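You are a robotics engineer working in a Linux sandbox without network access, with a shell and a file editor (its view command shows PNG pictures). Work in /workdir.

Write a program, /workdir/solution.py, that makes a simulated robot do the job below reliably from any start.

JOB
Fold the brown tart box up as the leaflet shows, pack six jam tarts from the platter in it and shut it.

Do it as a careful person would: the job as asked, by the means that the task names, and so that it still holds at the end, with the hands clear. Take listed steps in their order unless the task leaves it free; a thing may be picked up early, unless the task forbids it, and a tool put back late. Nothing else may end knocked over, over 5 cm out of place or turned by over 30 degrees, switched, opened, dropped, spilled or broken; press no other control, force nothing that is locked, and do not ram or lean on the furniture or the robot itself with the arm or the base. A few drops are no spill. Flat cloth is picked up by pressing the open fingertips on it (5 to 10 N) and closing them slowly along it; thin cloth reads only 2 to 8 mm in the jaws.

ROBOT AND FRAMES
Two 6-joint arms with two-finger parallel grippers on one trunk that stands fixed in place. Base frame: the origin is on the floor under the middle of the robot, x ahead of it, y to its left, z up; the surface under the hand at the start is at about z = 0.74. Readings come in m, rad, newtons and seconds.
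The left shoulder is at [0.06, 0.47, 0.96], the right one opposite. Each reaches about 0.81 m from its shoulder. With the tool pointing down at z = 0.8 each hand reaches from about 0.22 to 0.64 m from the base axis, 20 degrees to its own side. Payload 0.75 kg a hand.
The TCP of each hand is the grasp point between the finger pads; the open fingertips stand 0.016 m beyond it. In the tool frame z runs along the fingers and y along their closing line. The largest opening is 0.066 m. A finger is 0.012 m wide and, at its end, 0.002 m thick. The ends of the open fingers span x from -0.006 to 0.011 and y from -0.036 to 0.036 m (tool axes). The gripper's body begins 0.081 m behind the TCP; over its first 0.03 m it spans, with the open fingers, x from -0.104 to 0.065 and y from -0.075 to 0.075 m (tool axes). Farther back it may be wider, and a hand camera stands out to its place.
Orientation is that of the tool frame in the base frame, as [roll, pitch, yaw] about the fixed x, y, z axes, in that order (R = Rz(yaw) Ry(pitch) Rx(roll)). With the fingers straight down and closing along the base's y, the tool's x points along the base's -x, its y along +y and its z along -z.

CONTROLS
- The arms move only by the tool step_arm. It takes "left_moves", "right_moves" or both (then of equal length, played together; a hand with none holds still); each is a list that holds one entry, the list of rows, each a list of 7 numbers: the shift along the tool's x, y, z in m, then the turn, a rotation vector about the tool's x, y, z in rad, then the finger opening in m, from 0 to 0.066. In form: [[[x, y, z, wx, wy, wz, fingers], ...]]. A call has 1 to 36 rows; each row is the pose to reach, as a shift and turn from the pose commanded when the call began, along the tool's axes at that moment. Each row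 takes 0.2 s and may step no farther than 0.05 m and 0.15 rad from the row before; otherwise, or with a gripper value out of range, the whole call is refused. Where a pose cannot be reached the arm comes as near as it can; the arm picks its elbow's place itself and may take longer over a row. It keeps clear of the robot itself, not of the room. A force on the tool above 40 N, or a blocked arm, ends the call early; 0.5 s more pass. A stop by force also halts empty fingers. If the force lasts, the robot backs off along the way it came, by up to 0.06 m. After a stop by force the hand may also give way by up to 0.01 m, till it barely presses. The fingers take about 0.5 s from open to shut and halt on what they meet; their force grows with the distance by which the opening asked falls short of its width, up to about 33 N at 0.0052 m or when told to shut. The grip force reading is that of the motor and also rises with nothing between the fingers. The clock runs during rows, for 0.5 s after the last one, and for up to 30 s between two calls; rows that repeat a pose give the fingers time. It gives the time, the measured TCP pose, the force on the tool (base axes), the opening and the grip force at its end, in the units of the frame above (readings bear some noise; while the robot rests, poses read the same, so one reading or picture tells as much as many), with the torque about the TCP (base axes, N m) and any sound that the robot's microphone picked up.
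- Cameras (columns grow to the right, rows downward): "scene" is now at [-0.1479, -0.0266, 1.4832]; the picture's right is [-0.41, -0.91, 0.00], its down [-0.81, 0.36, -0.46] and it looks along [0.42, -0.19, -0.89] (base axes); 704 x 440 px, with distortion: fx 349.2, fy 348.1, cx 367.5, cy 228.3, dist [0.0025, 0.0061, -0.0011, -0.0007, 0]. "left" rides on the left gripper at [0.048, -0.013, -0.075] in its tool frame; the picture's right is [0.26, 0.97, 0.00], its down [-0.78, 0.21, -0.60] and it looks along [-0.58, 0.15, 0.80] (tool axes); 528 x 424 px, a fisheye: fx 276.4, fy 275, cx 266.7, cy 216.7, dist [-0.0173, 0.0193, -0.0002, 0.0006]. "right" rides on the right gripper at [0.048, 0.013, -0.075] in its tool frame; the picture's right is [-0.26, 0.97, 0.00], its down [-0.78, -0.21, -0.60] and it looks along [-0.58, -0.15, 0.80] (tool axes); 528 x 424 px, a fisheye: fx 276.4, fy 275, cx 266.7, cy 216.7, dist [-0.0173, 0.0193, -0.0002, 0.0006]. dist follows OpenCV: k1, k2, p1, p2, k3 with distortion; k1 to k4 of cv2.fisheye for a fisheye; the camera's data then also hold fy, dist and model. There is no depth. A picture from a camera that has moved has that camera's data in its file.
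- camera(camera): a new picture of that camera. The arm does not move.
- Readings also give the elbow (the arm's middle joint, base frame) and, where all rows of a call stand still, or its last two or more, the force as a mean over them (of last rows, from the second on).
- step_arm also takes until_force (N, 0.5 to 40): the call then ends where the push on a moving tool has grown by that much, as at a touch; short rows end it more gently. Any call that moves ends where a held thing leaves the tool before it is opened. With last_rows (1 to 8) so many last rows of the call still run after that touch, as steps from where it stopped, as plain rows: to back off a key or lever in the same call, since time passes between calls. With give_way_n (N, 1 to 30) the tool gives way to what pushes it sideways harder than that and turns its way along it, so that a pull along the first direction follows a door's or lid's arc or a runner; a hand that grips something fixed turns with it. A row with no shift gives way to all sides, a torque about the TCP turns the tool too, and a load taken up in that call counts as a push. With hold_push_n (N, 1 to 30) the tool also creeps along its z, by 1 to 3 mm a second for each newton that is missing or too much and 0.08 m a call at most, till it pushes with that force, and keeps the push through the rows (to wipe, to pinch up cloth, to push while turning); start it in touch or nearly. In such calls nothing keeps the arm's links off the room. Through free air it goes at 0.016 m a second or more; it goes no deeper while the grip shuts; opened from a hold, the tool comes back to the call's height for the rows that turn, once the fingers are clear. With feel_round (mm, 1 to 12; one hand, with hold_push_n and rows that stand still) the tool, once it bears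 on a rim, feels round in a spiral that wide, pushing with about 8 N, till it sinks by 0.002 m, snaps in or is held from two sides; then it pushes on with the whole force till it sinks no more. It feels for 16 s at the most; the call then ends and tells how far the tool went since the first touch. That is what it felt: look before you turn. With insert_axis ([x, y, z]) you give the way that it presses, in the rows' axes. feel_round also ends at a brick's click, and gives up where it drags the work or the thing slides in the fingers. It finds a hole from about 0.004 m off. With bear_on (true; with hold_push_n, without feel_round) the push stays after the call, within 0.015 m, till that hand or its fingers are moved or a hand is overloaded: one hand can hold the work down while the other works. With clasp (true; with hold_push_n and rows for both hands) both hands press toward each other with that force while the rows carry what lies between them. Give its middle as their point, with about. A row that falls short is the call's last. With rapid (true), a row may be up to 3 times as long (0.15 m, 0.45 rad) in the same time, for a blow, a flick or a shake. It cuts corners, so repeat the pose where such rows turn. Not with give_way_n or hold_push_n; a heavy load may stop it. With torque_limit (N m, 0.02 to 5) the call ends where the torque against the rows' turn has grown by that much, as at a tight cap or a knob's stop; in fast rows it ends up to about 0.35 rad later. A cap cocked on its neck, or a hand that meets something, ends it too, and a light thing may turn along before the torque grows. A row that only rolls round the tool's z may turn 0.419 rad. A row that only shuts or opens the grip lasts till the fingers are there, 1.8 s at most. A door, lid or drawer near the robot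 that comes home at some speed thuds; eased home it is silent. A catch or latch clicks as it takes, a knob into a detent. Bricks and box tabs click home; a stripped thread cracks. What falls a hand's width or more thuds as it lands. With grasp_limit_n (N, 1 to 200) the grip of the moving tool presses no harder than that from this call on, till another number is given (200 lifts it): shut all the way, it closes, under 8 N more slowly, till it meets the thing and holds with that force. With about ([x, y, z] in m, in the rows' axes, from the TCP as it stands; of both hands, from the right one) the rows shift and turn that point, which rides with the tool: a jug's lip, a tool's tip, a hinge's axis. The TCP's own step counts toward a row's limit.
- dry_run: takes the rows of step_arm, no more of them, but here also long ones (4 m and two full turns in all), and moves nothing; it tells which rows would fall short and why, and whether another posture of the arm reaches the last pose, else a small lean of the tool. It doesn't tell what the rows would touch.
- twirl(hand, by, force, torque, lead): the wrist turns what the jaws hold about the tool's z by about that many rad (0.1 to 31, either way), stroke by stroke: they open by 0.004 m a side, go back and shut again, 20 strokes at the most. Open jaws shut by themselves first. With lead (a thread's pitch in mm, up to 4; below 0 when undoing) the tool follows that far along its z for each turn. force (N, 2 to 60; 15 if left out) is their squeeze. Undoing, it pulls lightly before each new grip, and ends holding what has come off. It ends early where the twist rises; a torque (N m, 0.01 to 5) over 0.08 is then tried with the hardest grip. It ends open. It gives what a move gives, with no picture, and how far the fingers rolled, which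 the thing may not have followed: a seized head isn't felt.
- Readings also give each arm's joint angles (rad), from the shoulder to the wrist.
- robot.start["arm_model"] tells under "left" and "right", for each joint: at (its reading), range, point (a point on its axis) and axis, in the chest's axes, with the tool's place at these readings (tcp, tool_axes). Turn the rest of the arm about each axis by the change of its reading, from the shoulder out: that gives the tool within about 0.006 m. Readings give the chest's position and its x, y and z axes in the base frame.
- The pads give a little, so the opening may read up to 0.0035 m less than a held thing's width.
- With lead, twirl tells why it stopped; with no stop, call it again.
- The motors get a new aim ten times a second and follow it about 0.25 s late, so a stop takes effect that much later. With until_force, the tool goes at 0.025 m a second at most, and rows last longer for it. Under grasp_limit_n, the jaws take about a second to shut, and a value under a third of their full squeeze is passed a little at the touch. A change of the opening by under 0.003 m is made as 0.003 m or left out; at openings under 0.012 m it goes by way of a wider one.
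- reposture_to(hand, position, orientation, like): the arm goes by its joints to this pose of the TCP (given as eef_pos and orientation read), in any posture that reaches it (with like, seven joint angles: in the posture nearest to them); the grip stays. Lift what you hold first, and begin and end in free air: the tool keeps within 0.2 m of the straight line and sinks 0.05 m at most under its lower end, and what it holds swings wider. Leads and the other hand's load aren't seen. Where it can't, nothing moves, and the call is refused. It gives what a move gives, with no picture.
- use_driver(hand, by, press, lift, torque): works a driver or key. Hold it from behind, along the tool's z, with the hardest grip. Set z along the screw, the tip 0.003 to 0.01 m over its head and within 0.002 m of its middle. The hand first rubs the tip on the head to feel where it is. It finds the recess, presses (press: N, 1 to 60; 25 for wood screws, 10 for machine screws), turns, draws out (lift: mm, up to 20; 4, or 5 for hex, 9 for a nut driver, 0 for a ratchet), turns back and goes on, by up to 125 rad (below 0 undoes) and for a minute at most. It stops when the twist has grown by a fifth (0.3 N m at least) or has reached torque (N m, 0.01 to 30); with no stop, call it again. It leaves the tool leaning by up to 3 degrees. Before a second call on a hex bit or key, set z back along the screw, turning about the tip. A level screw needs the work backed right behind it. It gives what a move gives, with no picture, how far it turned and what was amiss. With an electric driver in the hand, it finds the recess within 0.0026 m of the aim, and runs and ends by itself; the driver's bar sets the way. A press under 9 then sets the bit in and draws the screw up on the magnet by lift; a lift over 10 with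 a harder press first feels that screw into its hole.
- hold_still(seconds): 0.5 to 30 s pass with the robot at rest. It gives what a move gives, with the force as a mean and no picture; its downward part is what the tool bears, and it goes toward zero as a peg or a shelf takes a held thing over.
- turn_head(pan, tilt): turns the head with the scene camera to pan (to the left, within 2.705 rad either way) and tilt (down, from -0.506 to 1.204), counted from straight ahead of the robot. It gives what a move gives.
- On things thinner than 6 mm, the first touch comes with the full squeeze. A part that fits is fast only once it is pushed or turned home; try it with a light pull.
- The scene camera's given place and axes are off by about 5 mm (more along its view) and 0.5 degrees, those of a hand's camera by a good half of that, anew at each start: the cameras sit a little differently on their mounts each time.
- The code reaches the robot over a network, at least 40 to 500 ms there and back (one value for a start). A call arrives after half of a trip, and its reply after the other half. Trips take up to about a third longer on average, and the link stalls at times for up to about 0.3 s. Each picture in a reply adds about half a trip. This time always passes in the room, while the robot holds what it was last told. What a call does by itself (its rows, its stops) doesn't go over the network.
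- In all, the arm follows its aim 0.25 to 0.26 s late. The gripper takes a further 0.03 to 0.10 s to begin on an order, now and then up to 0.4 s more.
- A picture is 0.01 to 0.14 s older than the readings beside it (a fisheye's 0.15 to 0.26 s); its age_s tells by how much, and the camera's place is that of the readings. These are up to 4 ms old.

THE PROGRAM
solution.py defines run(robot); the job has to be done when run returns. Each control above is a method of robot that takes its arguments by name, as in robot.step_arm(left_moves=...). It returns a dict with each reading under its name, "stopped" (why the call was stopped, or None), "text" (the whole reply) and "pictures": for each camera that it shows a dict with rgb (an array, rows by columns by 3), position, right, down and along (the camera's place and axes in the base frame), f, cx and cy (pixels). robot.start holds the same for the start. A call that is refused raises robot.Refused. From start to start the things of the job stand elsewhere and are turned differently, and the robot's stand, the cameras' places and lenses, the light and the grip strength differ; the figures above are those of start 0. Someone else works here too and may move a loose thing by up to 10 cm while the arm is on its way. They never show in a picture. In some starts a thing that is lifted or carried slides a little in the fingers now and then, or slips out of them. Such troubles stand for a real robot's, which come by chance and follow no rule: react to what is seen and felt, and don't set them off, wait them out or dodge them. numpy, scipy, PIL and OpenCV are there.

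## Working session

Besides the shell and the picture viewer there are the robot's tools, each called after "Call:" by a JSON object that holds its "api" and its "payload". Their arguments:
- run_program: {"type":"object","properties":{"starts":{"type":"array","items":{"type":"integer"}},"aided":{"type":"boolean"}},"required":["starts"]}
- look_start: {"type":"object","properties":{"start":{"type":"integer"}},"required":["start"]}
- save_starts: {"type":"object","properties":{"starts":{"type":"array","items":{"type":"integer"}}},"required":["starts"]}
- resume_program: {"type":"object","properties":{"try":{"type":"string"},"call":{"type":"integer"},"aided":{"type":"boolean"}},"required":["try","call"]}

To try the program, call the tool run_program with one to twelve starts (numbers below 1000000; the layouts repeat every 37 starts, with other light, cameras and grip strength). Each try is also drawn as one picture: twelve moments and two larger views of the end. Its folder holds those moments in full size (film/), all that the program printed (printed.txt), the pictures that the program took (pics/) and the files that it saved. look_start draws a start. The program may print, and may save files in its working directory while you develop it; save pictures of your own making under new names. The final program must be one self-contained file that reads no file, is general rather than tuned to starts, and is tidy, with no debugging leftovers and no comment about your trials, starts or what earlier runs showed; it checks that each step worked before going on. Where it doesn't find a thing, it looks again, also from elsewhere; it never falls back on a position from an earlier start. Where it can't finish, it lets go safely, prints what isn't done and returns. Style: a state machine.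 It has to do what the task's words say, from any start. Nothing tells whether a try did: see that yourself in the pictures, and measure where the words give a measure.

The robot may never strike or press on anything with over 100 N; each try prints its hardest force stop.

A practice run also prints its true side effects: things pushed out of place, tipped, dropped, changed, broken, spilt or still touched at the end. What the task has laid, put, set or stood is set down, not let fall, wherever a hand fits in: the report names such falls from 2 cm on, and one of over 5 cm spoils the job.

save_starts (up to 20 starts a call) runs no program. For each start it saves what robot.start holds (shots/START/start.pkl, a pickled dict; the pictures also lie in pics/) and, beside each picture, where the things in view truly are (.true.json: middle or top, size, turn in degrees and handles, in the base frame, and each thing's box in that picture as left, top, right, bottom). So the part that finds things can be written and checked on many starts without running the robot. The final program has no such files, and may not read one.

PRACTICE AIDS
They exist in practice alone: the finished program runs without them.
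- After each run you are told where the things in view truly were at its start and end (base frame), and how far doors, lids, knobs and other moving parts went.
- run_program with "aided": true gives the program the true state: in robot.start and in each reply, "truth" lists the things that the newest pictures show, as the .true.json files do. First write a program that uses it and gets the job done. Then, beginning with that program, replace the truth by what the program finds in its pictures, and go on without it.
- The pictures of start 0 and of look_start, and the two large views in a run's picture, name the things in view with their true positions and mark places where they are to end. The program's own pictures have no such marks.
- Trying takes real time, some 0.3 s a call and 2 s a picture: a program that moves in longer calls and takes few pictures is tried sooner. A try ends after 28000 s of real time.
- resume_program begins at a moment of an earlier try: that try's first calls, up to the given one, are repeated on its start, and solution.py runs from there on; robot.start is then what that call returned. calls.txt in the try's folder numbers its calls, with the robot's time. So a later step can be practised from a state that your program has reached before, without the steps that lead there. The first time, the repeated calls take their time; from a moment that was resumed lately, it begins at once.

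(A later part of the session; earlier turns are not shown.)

```bash
cd /workdir; ls; ls dev; wc -l dev/*.py; cat solution.py
```

```text
dev
pics
runs
shots
solution.py
start0
__pycache__
ba.py
ba2.py
base.py
cam.py
dbg.py
dry.py
ex.py
feas.py
fit0.py
kin.py
last.sh
lib.py
mont.py
ops.py
ops2.py
ops3.py
p1_geometry.py
p2_box.py
p3_vision.py
p4_motion.py
p5_room.py
p6_work.py
p7_scene.py
    32 dev/ba.py
    83 dev/ba2.py
    29 dev/base.py
    25 dev/cam.py
    40 dev/dbg.py
    24 dev/dry.py
    51 dev/ex.py
    27 dev/feas.py
    55 dev/fit0.py
    26 dev/kin.py
    13 dev/lib.py
    12 dev/mont.py
   325 dev/ops.py
   345 dev/ops2.py
   105 dev/ops3.py
   125 dev/p1_geometry.py
   115 dev/p2_box.py
   317 dev/p3_vision.py
   206 dev/p4_motion.py
    97 dev/p5_room.py
   146 dev/p6_work.py
    34 dev/p7_scene.py
  2232 total
import sys;sys.path.insert(0,'/workdir/dev')
from ops3 import *
def run(robot):
    sc=restore(robot,'117_start3',362);r=sc.rig.robot;e=sc.estimate;use_truth()
    sc.travel('right',HOME['right']);guess(sc,'top',90,1);guess(sc,'inner',90,1);sc.check_box('left')
    L=left_brace(sc);save(sc)
    b=now(sc)['back']
    fold_held(sc,'far wing',(WING_X+26,-310,0),(-np.sin(10*DEG),np.cos(10*DEG),0),[{'back':45,'far wing':10},{'far wing':106},{'far wing':54,'back':b}])
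    fold_held(sc,'near wing',(-(WING_X+26),-310,0),(np.sin(-10*DEG),np.cos(10*DEG),0),[{'back':45,'near wing':10},{'near wing':112},{'near wing':56,'back':b}])
    fold_held(sc,'flap',(20,-355,0),(0,1,0),[{'flap':40},{'back':10,'flap':75},{'flap':122},{'flap':70}])
    hem(sc,Seam(-WING_X,-255,-EX),35.5,56,176,90,LK,skew=0,marks=())
    hem(sc,Seam(0,FLAP_Y,-EY),35.3,62,180,90,LK,skew=0,marks=())
    guess(sc,'back',0,2);guess(sc,'flap',97,2);guess(sc,'near wing',93,2);sc.check_box('right');save(sc)
    A=now(sc);f=A['far wing'];G=lambda b,a,w=3,g=0: wing_grip(1,{**A,'back':b,'far wing':a},50,w,g,y=-255)
    w=Work(sc,'right',[G(0,f,28,28).drawn_back(50),G(0,f)]+[G(b,80) for b in (30,60,75)])
    w.approach(G(0,f,28,28).drawn_back(50),look=False);w.arrive(G(0,f,28,28));w.do([G(0,f)]*4,rest=1);short(w,'grip','right',LK)
    w.do([G(b,np.interp(b,(0,30),(f,80))) for b in steps(0,88,6)],rest=1);short(w,'up','scene',LK)
    w.do([G(b,np.interp(b,(24,54),(f,80))) for b in steps(88,24,7)]+[G(24,f,28,28)]*3+[G(24,f,28,28).drawn_back(60)],rest=1)
    guess(sc,'back',20,5);sc.check_box('right');note(L,'left');save(sc)
```

```bash
cd /workdir; cat dev/ops3.py
```

```text
from ops2 import *
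KAB=[(15,1,57,37,10,66,0,-66,2),(19,3,75,33,16,66,2,-66,6),(32,5,84,26,26,66,3.5,-66,13),(60,6,87,16,34,66,4,-65,18),(61,6,87,16,36,42,4,-62,18),(90,6,88,16,34,42,5,-62,18),(90,9,105,17,28,41,7,-62,20)]
def ab3(f,t2,t3,out,side,w,force,bx,tw,rho=25):
    h=ab2(f,t2,t3,out,side,w,force,bx,tw,rho);h.push=np.array([0,-.14*force,-force]);return h
KTW=[(90,9,107,17,26,41,7,-62,20),(90,9,107,18,24,62,7,-62,15),(90,9,107,22,18,66,7,-62,-30),(90,9,107,26,14,66,7,-62,-90),(90,9,110,27,14,34,7,-62,-90)]
def tuck2(t2,t3,out,gap,force,rho=27,x=-62,side=14,grip=None):
    P,n=roof_point(90,t2,t3,rho)
    closing=-rot(-out*DEG*EX)@EY
    along=-(np.cos(side*DEG)*(rot(-out*DEG*EX)@EZ)-np.sin(side*DEG)*EX)
    return Hold((x,FRONT_Y+P[0],P[1]+1.5),along,closing,(1.5+gap-P[0])/np.cos(out*DEG),finger=1,grip=grip,push=np.array([0,0,-force],float))
KTU=[(9,110,27,4,7,27,-62,14),(15,130,22,1,8,27,-62,15),(30,135,13,0,8,27,-62,18),(57,123,5,1,6,27,-62,21)]
def ridge(z,p=0,x=48,u=-4.5,lean=-2,side=6,twist=122,w=12):
    along=-unit(np.array([np.tan(side*DEG),-np.tan(lean*DEG),1]))
    return Hold((x,FRONT_Y+u,z),along,rot_z(twist*DEG)@EY,w,push=p)
def clamp(z,w,out=4,side=21,x=-46,grip=None,force=0):
    closing=-rot(-out*DEG*EX)@EY
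    along=-(np.cos(side*DEG)*(rot(-out*DEG*EX)@EZ)-np.sin(side*DEG)*EX)
    return Hold((x,FRONT_Y+1.5,z),along,closing,w,finger=-1,grip=grip,push=np.array([0,0,-force],float))
def vp(v,k=.35): return np.array([0,-k*v,-v],float)
def short(w,tag,cam,keys=('front wall','wall top','inner wall','right side')):
    r=w.rig.robot;r.camera(camera=cam);T=r.truth;b=T['brown tart box']
    print(r.n,tag,w.fingertip().round(1),'w %.1f'%w.width,'sq',w.arm.squeeze,'F',(w.frame[1].T@w.arm.force).round(0),[T[k]['now'] if k in r.fresh else '-' for k in keys],b['centre'][:2],b['yaw']-180,b['tilt'])
def left_side(sc,y=62,lean=26,push=30,squeeze=15):
    op=wall_at(-1,90,y,lean,26,r=20);H=lambda p: wall_at(-1,90,y,lean,3,r=20,grip=0,push=p)
    L=Work(sc,'left',[op.drawn_back(70),op])
    L.approach(op.drawn_back(70),look=False);L.arrive(op);L.do([H(0)]*5,squeeze);L.do([H(push)]*2,squeeze,rest=1);note(L,'held')
    return L,H,op
def left_go(L,H,op): L.do([H(12),H(0)]+[op]*3+[op.drawn_back(70)],rest=1)
def hem(sc,seam,length,angle,most,high,keys,rho=25,inset=40,marks=(125,140,152)):
    P=np.array([-inset,3.])
    def at(a,push=PIN,z=3.5,extra=0):
        tip=rho*d2(a)+1.5*d2(a-90)+[0,1.5]-P
        lean=np.degrees(np.arctan2(tip[1],tip[0]));lean=min(lean,np.interp(a,(70,120),(4,36)))
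        E=length*d2(a)+1.5*d2(a-90)+[0,1.5]-P
        wd=E@d2(lean) if a<90+lean else tip@d2(lean)
        return seam.hold(-inset,z,lean,min(66,wd+extra),push=push)
    w=Work(sc,'right',[at(angle,0,high,9),at(angle,extra=9),at(120),at(most)])
    w.approach(at(angle,0,high,9),look=False);w.do([at(angle,0,8,9)],rest=1,step=.012);short(w,'in','right',keys)
    w.do([at(angle,0,4,9)]+[at(angle,extra=9)]*2);last=angle
    for m in (*marks,most):
        w.do([at(a) for a in steps(last,m,4)],rest=2);short(w,'%d'%m,'right',keys);last=m
    w.do([at(a) for a in steps(most,85,7)]+[at(85,PIN/2,extra=9),at(85,0,6,9),at(85,0,high,9)],rest=1);short(w,'free','right',keys)
def short(w,tag,cam,keys=('front wall','wall top','inner wall','right side')):
    r=w.rig.robot;r.camera(camera=cam);T=r.truth;b=T['brown tart box']
    print(r.n,tag,w.fingertip().round(1),'w %.1f'%w.width,'sq',w.arm.squeeze,'F',(w.frame[1].T@w.arm.force).round(0),[T[k]['now'] if k in r.fresh else '-' for k in keys],(b['centre'][:2],b['yaw']-180,b['tilt']) if 'brown tart box' in r.fresh else '')
LK=('back wall','lid','left lid wing','right lid wing','lid flap')
def skewed(h,a):
    return h.swung(h.middle/MM,a*DEG*h.axes[:,1])
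def hem_at(seam,length,skew,rho=25,inset=40):
    P=np.array([-inset,3.])
    def at(a,push=PIN,z=3.5,extra=0):
        tip=rho*d2(a)+1.5*d2(a-90)+[0,1.5]-P
        lean=np.degrees(np.arctan2(tip[1],tip[0]));lean=min(lean,np.interp(a,(70,120),(4,36)))
        E=length*d2(a)+1.5*d2(a-90)+[0,1.5]-P
        wd=E@d2(lean) if a<90+lean else tip@d2(lean)
        return skewed(seam.hold(-inset,z+5*abs(np.sin(skew*DEG)),lean,min(66,wd+extra),push=push),skew)
    return at
def hem(sc,seam,length,angle,most,high,keys,skew=0,marks=(125,140,152)):
    at=hem_at(seam,length,skew)
    w=Work(sc,'right',[at(angle,0,high,9),at(angle,extra=9),at(120),at(most)])
    w.approach(at(angle,0,high,9),look=False);w.do([at(angle,0,8,9)],rest=1,step=.012);short(w,'in','right',keys)
    w.do([at(angle,0,4,9)]+[at(angle,extra=9)]*2);last=angle
    for m in (*marks,most):
        w.do([at(a) for a in steps(last,m,4)],rest=2);short(w,'%d'%m,'right',keys);last=m
    w.do([at(a) for a in steps(most,85,7)]+[at(85,PIN/2,extra=9),at(85,0,6,9),at(85,0,high,9)],rest=1);short(w,'free','right',keys)
def lid_frame(psi,back=90):
    b=min(psi,back);h=np.array([0,BACK_Y,1.5])+43.4*np.array([0,-np.cos(b*DEG),np.sin(b*DEG)])
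    return h,np.array([0,-np.cos(psi*DEG),np.sin(psi*DEG)]),np.array([0,-np.sin(psi*DEG),-np.cos(psi*DEG)])
def lid_push(psi,d=165,gap=0,push=0,x=0,w=24,back=90,side=0):
    h,u,n=lid_frame(psi,back);al=np.interp(psi,(40,180),(42,85))*DEG
    along=unit(np.array([np.tan(side*DEG),np.cos(al),-np.sin(al)]));ax=tool_axes(along,EX)
    return Hold(h+d*u+x*EX+(1.5+gap+5*abs(ax[:,0]@n))*n,along,EX,w,push=push)
def wing_grip(s,A,lean,width=3,grip=0,y=-290,r=20):
    n=('far' if s>0 else 'near')+' wing'
    return on_panel(n,A,np.array([s*(WING_X+r),y,0]),np.array([-s*np.cos(lean*DEG),np.sin(lean*DEG),0]),EZ,width,grip=grip)
def stop_hold(gap=0,x=0,z=22,out=40,push=0):
    return Hold((x,FRONT_Y+1.5+gap+5*np.cos(out*DEG),z),-unit(np.array([-.2,np.tan(out*DEG),1])),EX,24,push=push)
def lid_push(psi,d=168,gap=0,push=0,x=0,w=24,back=90,side=-10):
    h,u,n=lid_frame(psi,back);al=np.interp(psi,(20,180),(38,85))
    along=unit(np.array([np.tan(side*DEG),np.cos(al*DEG),-np.sin(al*DEG)]));ax=tool_axes(along,EX)
    lag=(193.5-d)*np.tan(np.clip(al+22-psi,0,50)*DEG)
    return Hold(h+d*u+x*EX+(1.5+gap+lag+5*abs(ax[:,0]@n))*n,along,EX,w,push=push)
def left_side(sc,y=58,lean=26,push=30,squeeze=15,ways=(1,-1)):
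    op=wall_at(-1,90,y,lean,26,r=20);H=lambda p: wall_at(-1,90,y,lean,3,r=20,grip=0,push=p)
    L=Work(sc,'left',[op.drawn_back(70),op],ways)
    L.approach(op.drawn_back(70),look=False);L.arrive(op);L.do([H(0)]*5,squeeze);assert L.width>1;L.do([H(push)]*2,squeeze,rest=1);note(L,'held %d'%L.turned)
    return L,H,op
def horn(gap=0,depth=8,out=35,w=30,x=-20,side=8):
    closing=rot(-out*DEG*EX)@EY
    along=-(np.cos(side*DEG)*(rot(-out*DEG*EX)@EZ)-np.sin(side*DEG)*EX)
    return Hold((x,93.4-gap-depth*np.tan((out-4)*DEG),46-depth),along,closing,w,finger=-1)
def brace(z=0,p=0,x=0,lean=26,y=100.5,w=64):
    along=-np.array([0,np.sin(lean*DEG),np.cos(lean*DEG)])
    return Hold((x,y-5.15*np.cos(lean*DEG),46+z+5.15*np.sin(lean*DEG)),along,EX,w,push=p)
def left_brace(sc,p=34):
    L=Work(sc,'left',[brace().drawn_back(70),brace()],(1,))
    L.approach(brace().drawn_back(70),look=False);L.arrive(brace(7));L.do([brace(2),brace(0,p/2),brace(0,p),brace(0,p)],rest=1);note(L,'brace');print(L.fingertip(1).round(1))
    return L
def unbrace(L): L.do([brace(0,14),brace(3),brace(8),brace(8).drawn_back(90)],rest=1)
def lid_vee(psi,d=168,x=45,lean=0,gap=0,push=0,w=66):
    h,u,n=lid_frame(psi);al=np.interp(psi,(20,70,125,180),(38,42,48,85))
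    a=np.array([0,np.cos(al*DEG),-np.sin(al*DEG)])
    along=np.cos(lean*DEG)*a-np.sin(lean*DEG)*EX;ax=tool_axes(along,EX)
    lag=(193.5-d)*np.tan(np.clip(al+22-psi,0,50)*DEG)
    return Hold(h+d*u+x*EX+(1.5+gap+lag+5*abs(ax[:,0]@n))*n,along,EX,w,finger=-1,push=push)
```

```bash
cd /workdir; cat dev/p1_geometry.py dev/p2_box.py dev/p4_motion.py
```

```text
import copy
import itertools

import cv2
import numpy as np
from scipy.ndimage import map_coordinates
from scipy.spatial import cKDTree
from scipy.spatial.transform import Rotation

# ---------------------------------------------------------------- geometry

MM = 0.001
DEG = np.pi / 180
EX, EY, EZ = np.eye(3)
TABLE_Z = 0.74


def unit(v):
    v = np.asarray(v, float)
    return v / (np.linalg.norm(v, axis=-1, keepdims=True) + 1e-12)


def cross(a, b):
    a, b = np.asarray(a), np.asarray(b)
    return a[..., [1, 2, 0]] * b[..., [2, 0, 1]] - a[..., [2, 0, 1]] * b[..., [1, 2, 0]]


def rot(vector):
    return cv2.Rodrigues(np.asarray(vector, float))[0]


def rotvec(matrix):
    return Rotation.from_matrix(matrix).as_rotvec()


def rot_y(a):
    c, s = np.cos(a), np.sin(a)
    return np.array([[c, 0, s], [0, 1.0, 0], [-s, 0, c]])


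def rot_z(a):
    c, s = np.cos(a), np.sin(a)
    return np.array([[c, -s, 0], [s, c, 0], [0, 0, 1.0]])


def wrap(angle, period=2 * np.pi):
    return (angle + period / 2) % period - period / 2


def tool_axes(along, closing):
    """Tool orientation with the fingers along one vector, closing along another."""
    z = unit(along)
    y = unit(closing - z * (z @ closing))
    return np.column_stack([cross(y, z), y, z])


DOWN = tool_axes(-EZ, EY)

# ---------------------------------------------------------------- arm kinematics

HANDS = ("left", "right")
SIDE = {"left": 1.0, "right": -1.0}
OTHER = {"left": "right", "right": "left"}
JOINT_MIN = np.array([-3.05, -1.81, 0.30, -3.05, -1.83, -3.05])
JOINT_MAX = np.array([3.05, 1.22, 3.10, 3.05, 2.19, 3.05])
UPPER_ARM = np.array([0.0595, 0.0, 0.3])
FOREARM = 0.3
WRIST_TO_TCP = 0.1998


def shoulder(hand):
    return np.array([0.06, 0.47 * SIDE[hand], 0.96])


def chain(hand, q):
    """TCP position and axes, then a point on each joint's axis and that axis."""
    k, top = -SIDE[hand], shoulder(hand)
    r0 = rot_z(k * q[0])
    r2 = r0 @ rot_y(q[1] + q[2])
    elbow = top + r0 @ rot_y(q[1]) @ UPPER_ARM
    wrist = elbow + r2[:, 2] * FOREARM
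    r3 = r2 @ rot_z(k * q[3])
    r5 = r3 @ rot_y(q[4]) @ rot_z(k * q[5])
    points = np.array([top, top, elbow, wrist, wrist, wrist])
    axes = np.array([k * EZ, r0[:, 1], r0[:, 1], k * r2[:, 2], r3[:, 1], k * r5[:, 2]])
    return wrist + r5[:, 2] * WRIST_TO_TCP, r5, points, axes


def forward(hand, q):
    return chain(hand, q)[:2]


def inverse(hand, position, axes, like=None):
    """Joint angles for a pose, with the wrist posture nearest to `like`."""
    k = -SIDE[hand]
    w = position - axes[:, 2] * WRIST_TO_TCP - shoulder(hand)
    a, crank = np.linalg.norm(UPPER_ARM), np.arctan2(UPPER_ARM[0], UPPER_ARM[2])
    bend = np.arccos(np.clip((w @ w - a * a - FOREARM ** 2) / (2 * a * FOREARM), -1, 1))
    yaw = np.arctan2(w[1], w[0])
    q1 = (np.arctan2(np.hypot(w[0], w[1]), w[2]) - crank
          - np.arctan2(FOREARM * np.sin(bend), a + FOREARM * np.cos(bend)))
    q2 = bend + crank
    m = (rot_z(yaw) @ rot_y(q1 + q2)).T @ axes
    options = [np.array([k * yaw, q1, q2, k * np.arctan2(s * m[1, 2], s * m[0, 2]),
                         s * np.arccos(np.clip(m[2, 2], -1, 1)),
                         k * np.arctan2(s * m[2, 1], -s * m[2, 0])]) for s in (1, -1)]
    if like is None:
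        return min(options, key=lambda q: abs(q[3]))
    return min((like + wrap(q - like) for q in options), key=lambda q: abs(q - like).sum())


def joint_margin(q):
    return min((q - JOINT_MIN).min(), (JOINT_MAX - q).min())


def gravity_torque(hand, q):
    """Rough torque of the links' weight about each joint."""
    _, axes, points, joint_axes = chain(hand, q)
    masses = ((0.8, (points[1] + points[2]) / 2, 2), (0.9, 0.4 * points[2] + 0.6 * points[3], 3),
              (0.9, points[3] + 0.09 * axes[:, 2], 6))
    torque = np.zeros(6)
    for mass, centre, joints in masses:
        torque[:joints] += (cross(centre - points, -9.8 * mass * EZ) * joint_axes).sum(1)[:joints]
    return torque

# ---------------------------------------------------------------- the box
# Box frame: origin in the middle of the floor panel, halfway through the card;
# y points to the front wall, z up.  "Far" is the +x side, "near" the -x side.

HALF_CARD = 1.5 * MM
SIDE_X, EAR_Y, FRONT_Y, TOP_Y, INNER_Y = 96.5, 98.2, 101.7, 144.7, 151.5
BACK_Y, LID_Y, FLAP_Y, WING_X = -101.6, -145.0, -338.5, 91.8


class Panel:
    """A stiff piece of the blank.  The outline is in mm, as it lies flat."""

    def __init__(self, parent, pivot, axis, outline, creases):
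        self.parent = parent
        self.pivot = np.array([*pivot, 0.0]) * MM
        self.axis = np.array([*axis, 0.0])
        self.outline = np.array(outline, float) * MM
        self.creases = creases          # sides of the outline that are not cut edges


def make_panels():
    def both(half):
        return half + [(-x, y) for x, y in reversed(half)]

    panels = {
        "floor": Panel(None, (0, 0), (1, 0), both([(SIDE_X, FRONT_Y), (SIDE_X, BACK_Y)]), (0, 1, 2, 3)),
        "front": Panel("floor", (0, FRONT_Y), (1, 0), both([(98.5, TOP_Y), (98.5, FRONT_Y)]), (1, 3)),
        "top": Panel("front", (0, TOP_Y), (1, 0), both([(94, INNER_Y), (94, TOP_Y)]), (1, 3)),
        "inner": Panel("top", (0, INNER_Y), (1, 0), both(
            [(37, 192.8), (39, 195.8), (67, 195.8), (69, 192.8), (91.3, 192.8), (94, INNER_Y)]), (5,)),
        "back": Panel("floor", (0, BACK_Y), (-1, 0), both([(SIDE_X, BACK_Y), (SIDE_X, LID_Y)]), (1, 3)),
        "lid": Panel("back", (0, LID_Y), (-1, 0), both([(WING_X, LID_Y), (WING_X, FLAP_Y)]), (0, 1, 2, 3)),
        "flap": Panel("lid", (0, FLAP_Y), (-1, 0), both([(87.6, FLAP_Y), (75.6, -373.8)]), (3,)),
    }
    for name, s in (("far", 1), ("near", -1)):
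        def half(parent, pivot, axis, outline, creases):
            return Panel(parent, (s * pivot[0], pivot[1]), axis, [(s * x, y) for x, y in outline], creases)

        side = name + " side"
        panels[side] = half("floor", (SIDE_X, 0), (0, -s), [
            (SIDE_X, EAR_Y), (140, EAR_Y), (140, -EAR_Y), (SIDE_X, -EAR_Y)], (0, 2, 3))
        panels[name + " front ear"] = half(side, (119, EAR_Y), (1, 0), [
            (100, EAR_Y), (100, 154.3), (128, 154.3), (138.1, 134.3), (138.1, EAR_Y)], (4,))
        panels[name + " back ear"] = half(side, (119, -EAR_Y), (-1, 0), [
            (100, -EAR_Y), (100, -149.6), (128, -149.6), (138.1, -129.4), (138.1, -EAR_Y)], (4,))
        panels[name + " wing"] = half("lid", (WING_X, -240), (0, -s), [
            (WING_X, -151), (102.4, -154.5), (111.9, -162.9), (127.3, -189), (127.3, -318.7),
            (WING_X, -333)], (5,))
    return panels


PANELS = make_panels()
NAMES = list(PANELS)
FOLDS = NAMES[1:]
SLOTS = [np.array([(s * 35, 92.8), (s * 71.5, 92.8), (s * 71.5, 97.2), (s * 35, 97.2)]) * MM for s in (1, -1)]


def panel_poses(origin, axes, angles):
    """For each panel the (R, t) that takes its flat coordinates to the base frame."""
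    poses = {"floor": (axes, origin)}
    for name in FOLDS:
        panel = PANELS[name]
        r, t = poses[panel.parent]
        turn = rot(panel.axis * angles.get(name, 0.0))
        poses[name] = (r @ turn, t + r @ (panel.pivot - turn @ panel.pivot))
    return poses


def inside(outline, points, margin=0.0):
    """Which 2-D points lie within the convex hull of an outline, by at least a margin."""
    hull = cv2.convexHull(outline.astype(np.float32))[:, 0].astype(float)
    along = unit(np.roll(hull, -1, 0) - hull)
    inward = along[:, ::-1] * [-1, 1]
    return (points @ inward.T - (hull * inward).sum(1) > margin).all(1)


def sample_cut_edges():
    """Points along all cut edges: panel, edge number, flat position and outward normal."""
    rings = [(name, p.outline, p.creases, 1) for name, p in PANELS.items()]
    rings += [("floor", slot, (), -1) for slot in SLOTS]
    rows, edge = [], 0
    for name, outline, creases, sense in rings:
        following = np.roll(outline, -1, 0)
        sense *= np.sign((outline[:, 0] * following[:, 1] - outline[:, 1] * following[:, 0]).sum())
        for i, (a, b) in enumerate(zip(outline, following)):
            length = np.linalg.norm(b - a)
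            if i in creases or length < 4.2 * MM:
                continue
            normal = sense * unit(b - a)[::-1] * [1, -1]
            count = max(1, int(length / (4 * MM)))
            rows += [(NAMES.index(name), edge, *(a + (b - a) * (k + 0.5) / count), 0, *normal, 0)
                     for k in range(count)]
            edge += 1
    rows = np.array(rows)
    return rows[:, 0].astype(int), rows[:, 1].astype(int), rows[:, 2:5], rows[:, 5:8]


EDGE_PANEL, EDGE_NUMBER, EDGE_POINT, EDGE_NORMAL = sample_cut_edges()


def first_hit(poses, eye, directions):
    """For rays from the eye: the distance to the nearest panel's face, and that panel."""
    best, which = np.full(len(directions), np.inf), np.full(len(directions), -1)
    for i, name in enumerate(NAMES):
        r, t = poses[name]
        start, d = (eye - t) @ r, directions @ r
        with np.errstate(divide="ignore", invalid="ignore"):
            reach = (np.sign(start[2]) * HALF_CARD - start[2]) / d[:, 2]
            spot = start[:2] + d[:, :2] * reach[:, None]
            hit = (reach > 0) & (reach < best) & inside(PANELS[name].outline, spot)
            if name == "floor":
                hit &= ~inside(SLOTS[0], spot) & ~inside(SLOTS[1], spot)
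        best[hit], which[hit] = reach[hit], i
    return best, which

# ---------------------------------------------------------------- moving the arms

OPEN = 0.066
TIP = 0.016                                 # the fingertips beyond the TCP
SAG = np.array([0, 0.145, 0.13, 0.65, 0.5, 0]) * DEG            # per N m of weight
GIVE = np.array([0.6, 0.145, 0.13, 0.65, 0.5, 2.5]) * DEG       # per N m of load
PLAY = np.array([0.3, 0.22, 0.28, 0.13, 0.12, 0.28]) * DEG      # half the dead band of friction
PLAY_BY_LOAD = np.array([0, 0.065, 0.05, 0, 0, 0]) * DEG
MOST_ROWS = 36


class Trouble(Exception):
    """A step didn't work."""


def follow(hand, q, poses):
    """The joints for poses in a row, from a posture on; None where one is out of reach."""
    result = []
    for position, axes in poses:
        q = inverse(hand, position, axes, q)
        if joint_margin(q) < 0:
            return None
        result.append(q)
    return result


def line(start, end, step=0.03, turn=0.1):
    """Poses along a straight line between two poses, without the first."""
    (p0, r0), (p1, r1) = start, end
    spin = rotvec(r0.T @ r1)
    count = max(1, int(np.ceil(max(np.linalg.norm(p1 - p0) / step, np.linalg.norm(spin) / turn) - 1e-6)))
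    return [(p0 + (p1 - p0) * k / count, r0 @ rot(spin * k / count)) for k in range(1, count + 1)]


def swing(hand, start, end):
    """Joints along a straight line between two postures, without the first."""
    poses = [forward(hand, start + (end - start) * t) for t in np.linspace(0, 1, 13)]
    pace = max(max(np.linalg.norm(b[0] - a[0]) / 0.042, np.linalg.norm(rotvec(a[1].T @ b[1])) / 0.13)
               for a, b in zip(poses, poses[1:]))
    count = max(1, int(np.ceil(max(12 * pace, abs(end - start).max() / 0.2))))
    return [start + (end - start) * k / count for k in range(1, count + 1)]


class Arm:
    """What is known of one arm: readings, the pose it aims at, and the command that gets it there."""

    def __init__(self, hand, estimate, reply):
        self.hand, self.estimate = hand, estimate
        self.read(reply)
        self.grip = OPEN
        self.slack = np.zeros(6)        # where the joints stand in their dead bands
        self.bias = np.zeros(6)         # what the model of sag and friction misses here
        self.aim = self.joints.copy()
        self.command = self.joints - SAG * gravity_torque(hand, self.joints)

    def read(self, reply):
        hand = self.hand
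        self.tool_reading = (np.array(reply[hand + "_eef_pos"]),
                             Rotation.from_euler("xyz", reply[hand + "_orientation"]).as_matrix())
        rough = np.delete(reply[hand + "_joint angles"], 2)
        fine = inverse(hand, *self.tool_reading, rough)
        self.joints = fine if abs(fine - rough).max() < 0.005 else rough
        self.force = np.array(reply.get(hand + "_mean force", reply[hand + "_ft_force"]))
        self.torque = np.array(reply[hand + "_torque"])
        self.width = reply[hand + "_grip_width"]
        self.squeeze = reply[hand + "_gripper_force"]

    @property
    def true_joints(self):
        return self.estimate.true_joints(self.hand, self.joints)

    @property
    def pose(self):
        """Where the TCP truly is."""
        return forward(self.hand, self.true_joints)

    @property
    def aimed_joints(self):
        return self.estimate.true_joints(self.hand, self.aim)

    @property
    def aimed_pose(self):
        return forward(self.hand, self.aimed_joints)

    def restart(self):
        """After a stop the robot takes the place it has got to as its command."""
        self.aim, self.slack = self.joints.copy(), np.zeros(6)
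        self.command = self.joints - SAG * gravity_torque(self.hand, self.joints) + self.bias

    def commands(self, path):
        """Commands, with sag and friction made up for, for a list of (true joints, opening, push)."""
        result, last = [], self.command
        for q, grip, push in path:
            aim = self.estimate.reading_for(self.hand, q)
            load = gravity_torque(self.hand, aim)
            band = PLAY + PLAY_BY_LOAD * abs(load)
            if np.isscalar(push) and push:
                self.slack *= 0.7
            else:
                self.slack = np.clip(self.slack + 8 * (aim - self.aim), -band, band)
            self.bias *= np.exp(-abs(aim - self.aim).max() / 0.8)
            self.aim, self.grip = aim, self.grip if grip is None else float(np.clip(grip, 0, OPEN))
            tcp, tool, points, joint_axes = chain(self.hand, q)
            effort = cross(joint_axes, tcp + TIP * tool[:, 2] - points) @ (-push * EZ if np.isscalar(push) else push)
            command = aim - SAG * load + GIVE * effort + self.slack + self.bias
            (p0, r0), (p1, r1) = forward(self.hand, last), forward(self.hand, command)
            count = int(max(np.linalg.norm(p1 - p0) / 0.046, np.linalg.norm(rotvec(r0.T @ r1)) / 0.14)) + 1
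            result += [(last + (command - last) * k / count, self.grip) for k in range(1, count + 1)]
            last = command
        return result

    def correct(self):
        """Learns from how far the joints are off their aims; only for an arm that touches nothing."""
        error = self.aim - self.joints
        band = PLAY + PLAY_BY_LOAD * abs(gravity_torque(self.hand, self.aim))
        off = abs(error) > np.array([0.05, 0.05, 0.07, 0.15, 0.12, 0.25]) * DEG
        onward = self.slack * np.sign(error) > 0.8 * band
        self.bias = np.clip(self.bias + off * error * np.where(onward, 1.0, 0.5), -1.5 * DEG, 1.5 * DEG)
        self.slack = np.where(off, np.sign(error) * band, self.slack)

    def rows(self, commands):
        position, axes = forward(self.hand, self.command)
        result = []
        for q, grip in commands:
            p, r = forward(self.hand, q)
            result.append([*map(float, axes.T @ (p - position)), *map(float, rotvec(axes.T @ r)), grip])
        self.command = commands[-1][0]
        return [result]


class Rig:
    """The robot: both arms, the cameras and the estimate that they feed."""

    def __init__(self, robot):
        self.robot = robot
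        self.estimate = Estimate()
        self.arms = {hand: Arm(hand, self.estimate, robot.start) for hand in HANDS}
        self.heard = ""

    def take(self, reply):
        for arm in self.arms.values():
            arm.read(reply)
        self.reply = reply
        self.heard += reply["text"]
        return reply

    def play(self, paths, rest=0, **options):
        """Plays paths of one or both hands together.  Returns why the robot stopped, if it did."""
        paths = {hand: self.arms[hand].commands(path + path[-1:] * rest) for hand, path in paths.items()}
        length = max(len(path) for path in paths.values())
        paths = {hand: path + path[-1:] * (length - len(path)) for hand, path in paths.items()}
        first = 0
        while first < length:
            count = self.rows_that_fit(paths, first, length)
            moves = {hand + "_moves": self.arms[hand].rows(path[first:first + count])
                     for hand, path in paths.items()}
            reply = self.take(self.robot.step_arm(**moves, **options))
            if reply["stopped"] or "out of reach" in reply["text"]:
                for hand in HANDS if reply["stopped"] else paths:
                    self.arms[hand].restart()
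                return reply["stopped"] or "out of reach"
            first += count
        return None

    @staticmethod
    def rows_that_fit(paths, first, length):
        count = min(MOST_ROWS, length - first)
        for hand, path in paths.items():
            start = forward(hand, path[first][0])[1]
            for k in range(count):
                if np.linalg.norm(rotvec(start.T @ forward(hand, path[first + k][0])[1])) > 2.5:
                    count = k
                    break
        return count

    def settle(self, hand, within=0.8 * MM, tries=4):
        """Brings a free hand to its aim."""
        arm = self.arms[hand]
        for _ in range(tries):
            if np.linalg.norm(arm.pose[0] - arm.aimed_pose[0]) < within:
                return
            arm.correct()
            if self.play({hand: [(arm.aimed_joints, None, 0)]}, rest=1):
                return

    def reposture(self, hand, q):
        """Goes to a posture by the joints, which also makes the command known exactly."""
        arm = self.arms[hand]
        arm.bias[:] = 0
        command = arm.commands([(q, None, 0)])[-1][0]
        position, axes = forward(hand, command)
        self.take(self.robot.reposture_to(
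            hand=hand, position=position.tolist(), like=np.insert(command, 2, 0).tolist(),
            orientation=Rotation.from_matrix(axes).as_euler("xyz").tolist()))
        arm.command = command

    def picture(self, camera):
        data = self.robot.camera(camera=camera)["pictures"][camera]
        if camera == "scene":
            picture = Picture(camera, data)
        else:
            arm = self.arms[camera]
            picture = Picture(camera, data, arm.joints, arm.tool_reading)
        self.estimate.place_camera(picture)
        return picture
```

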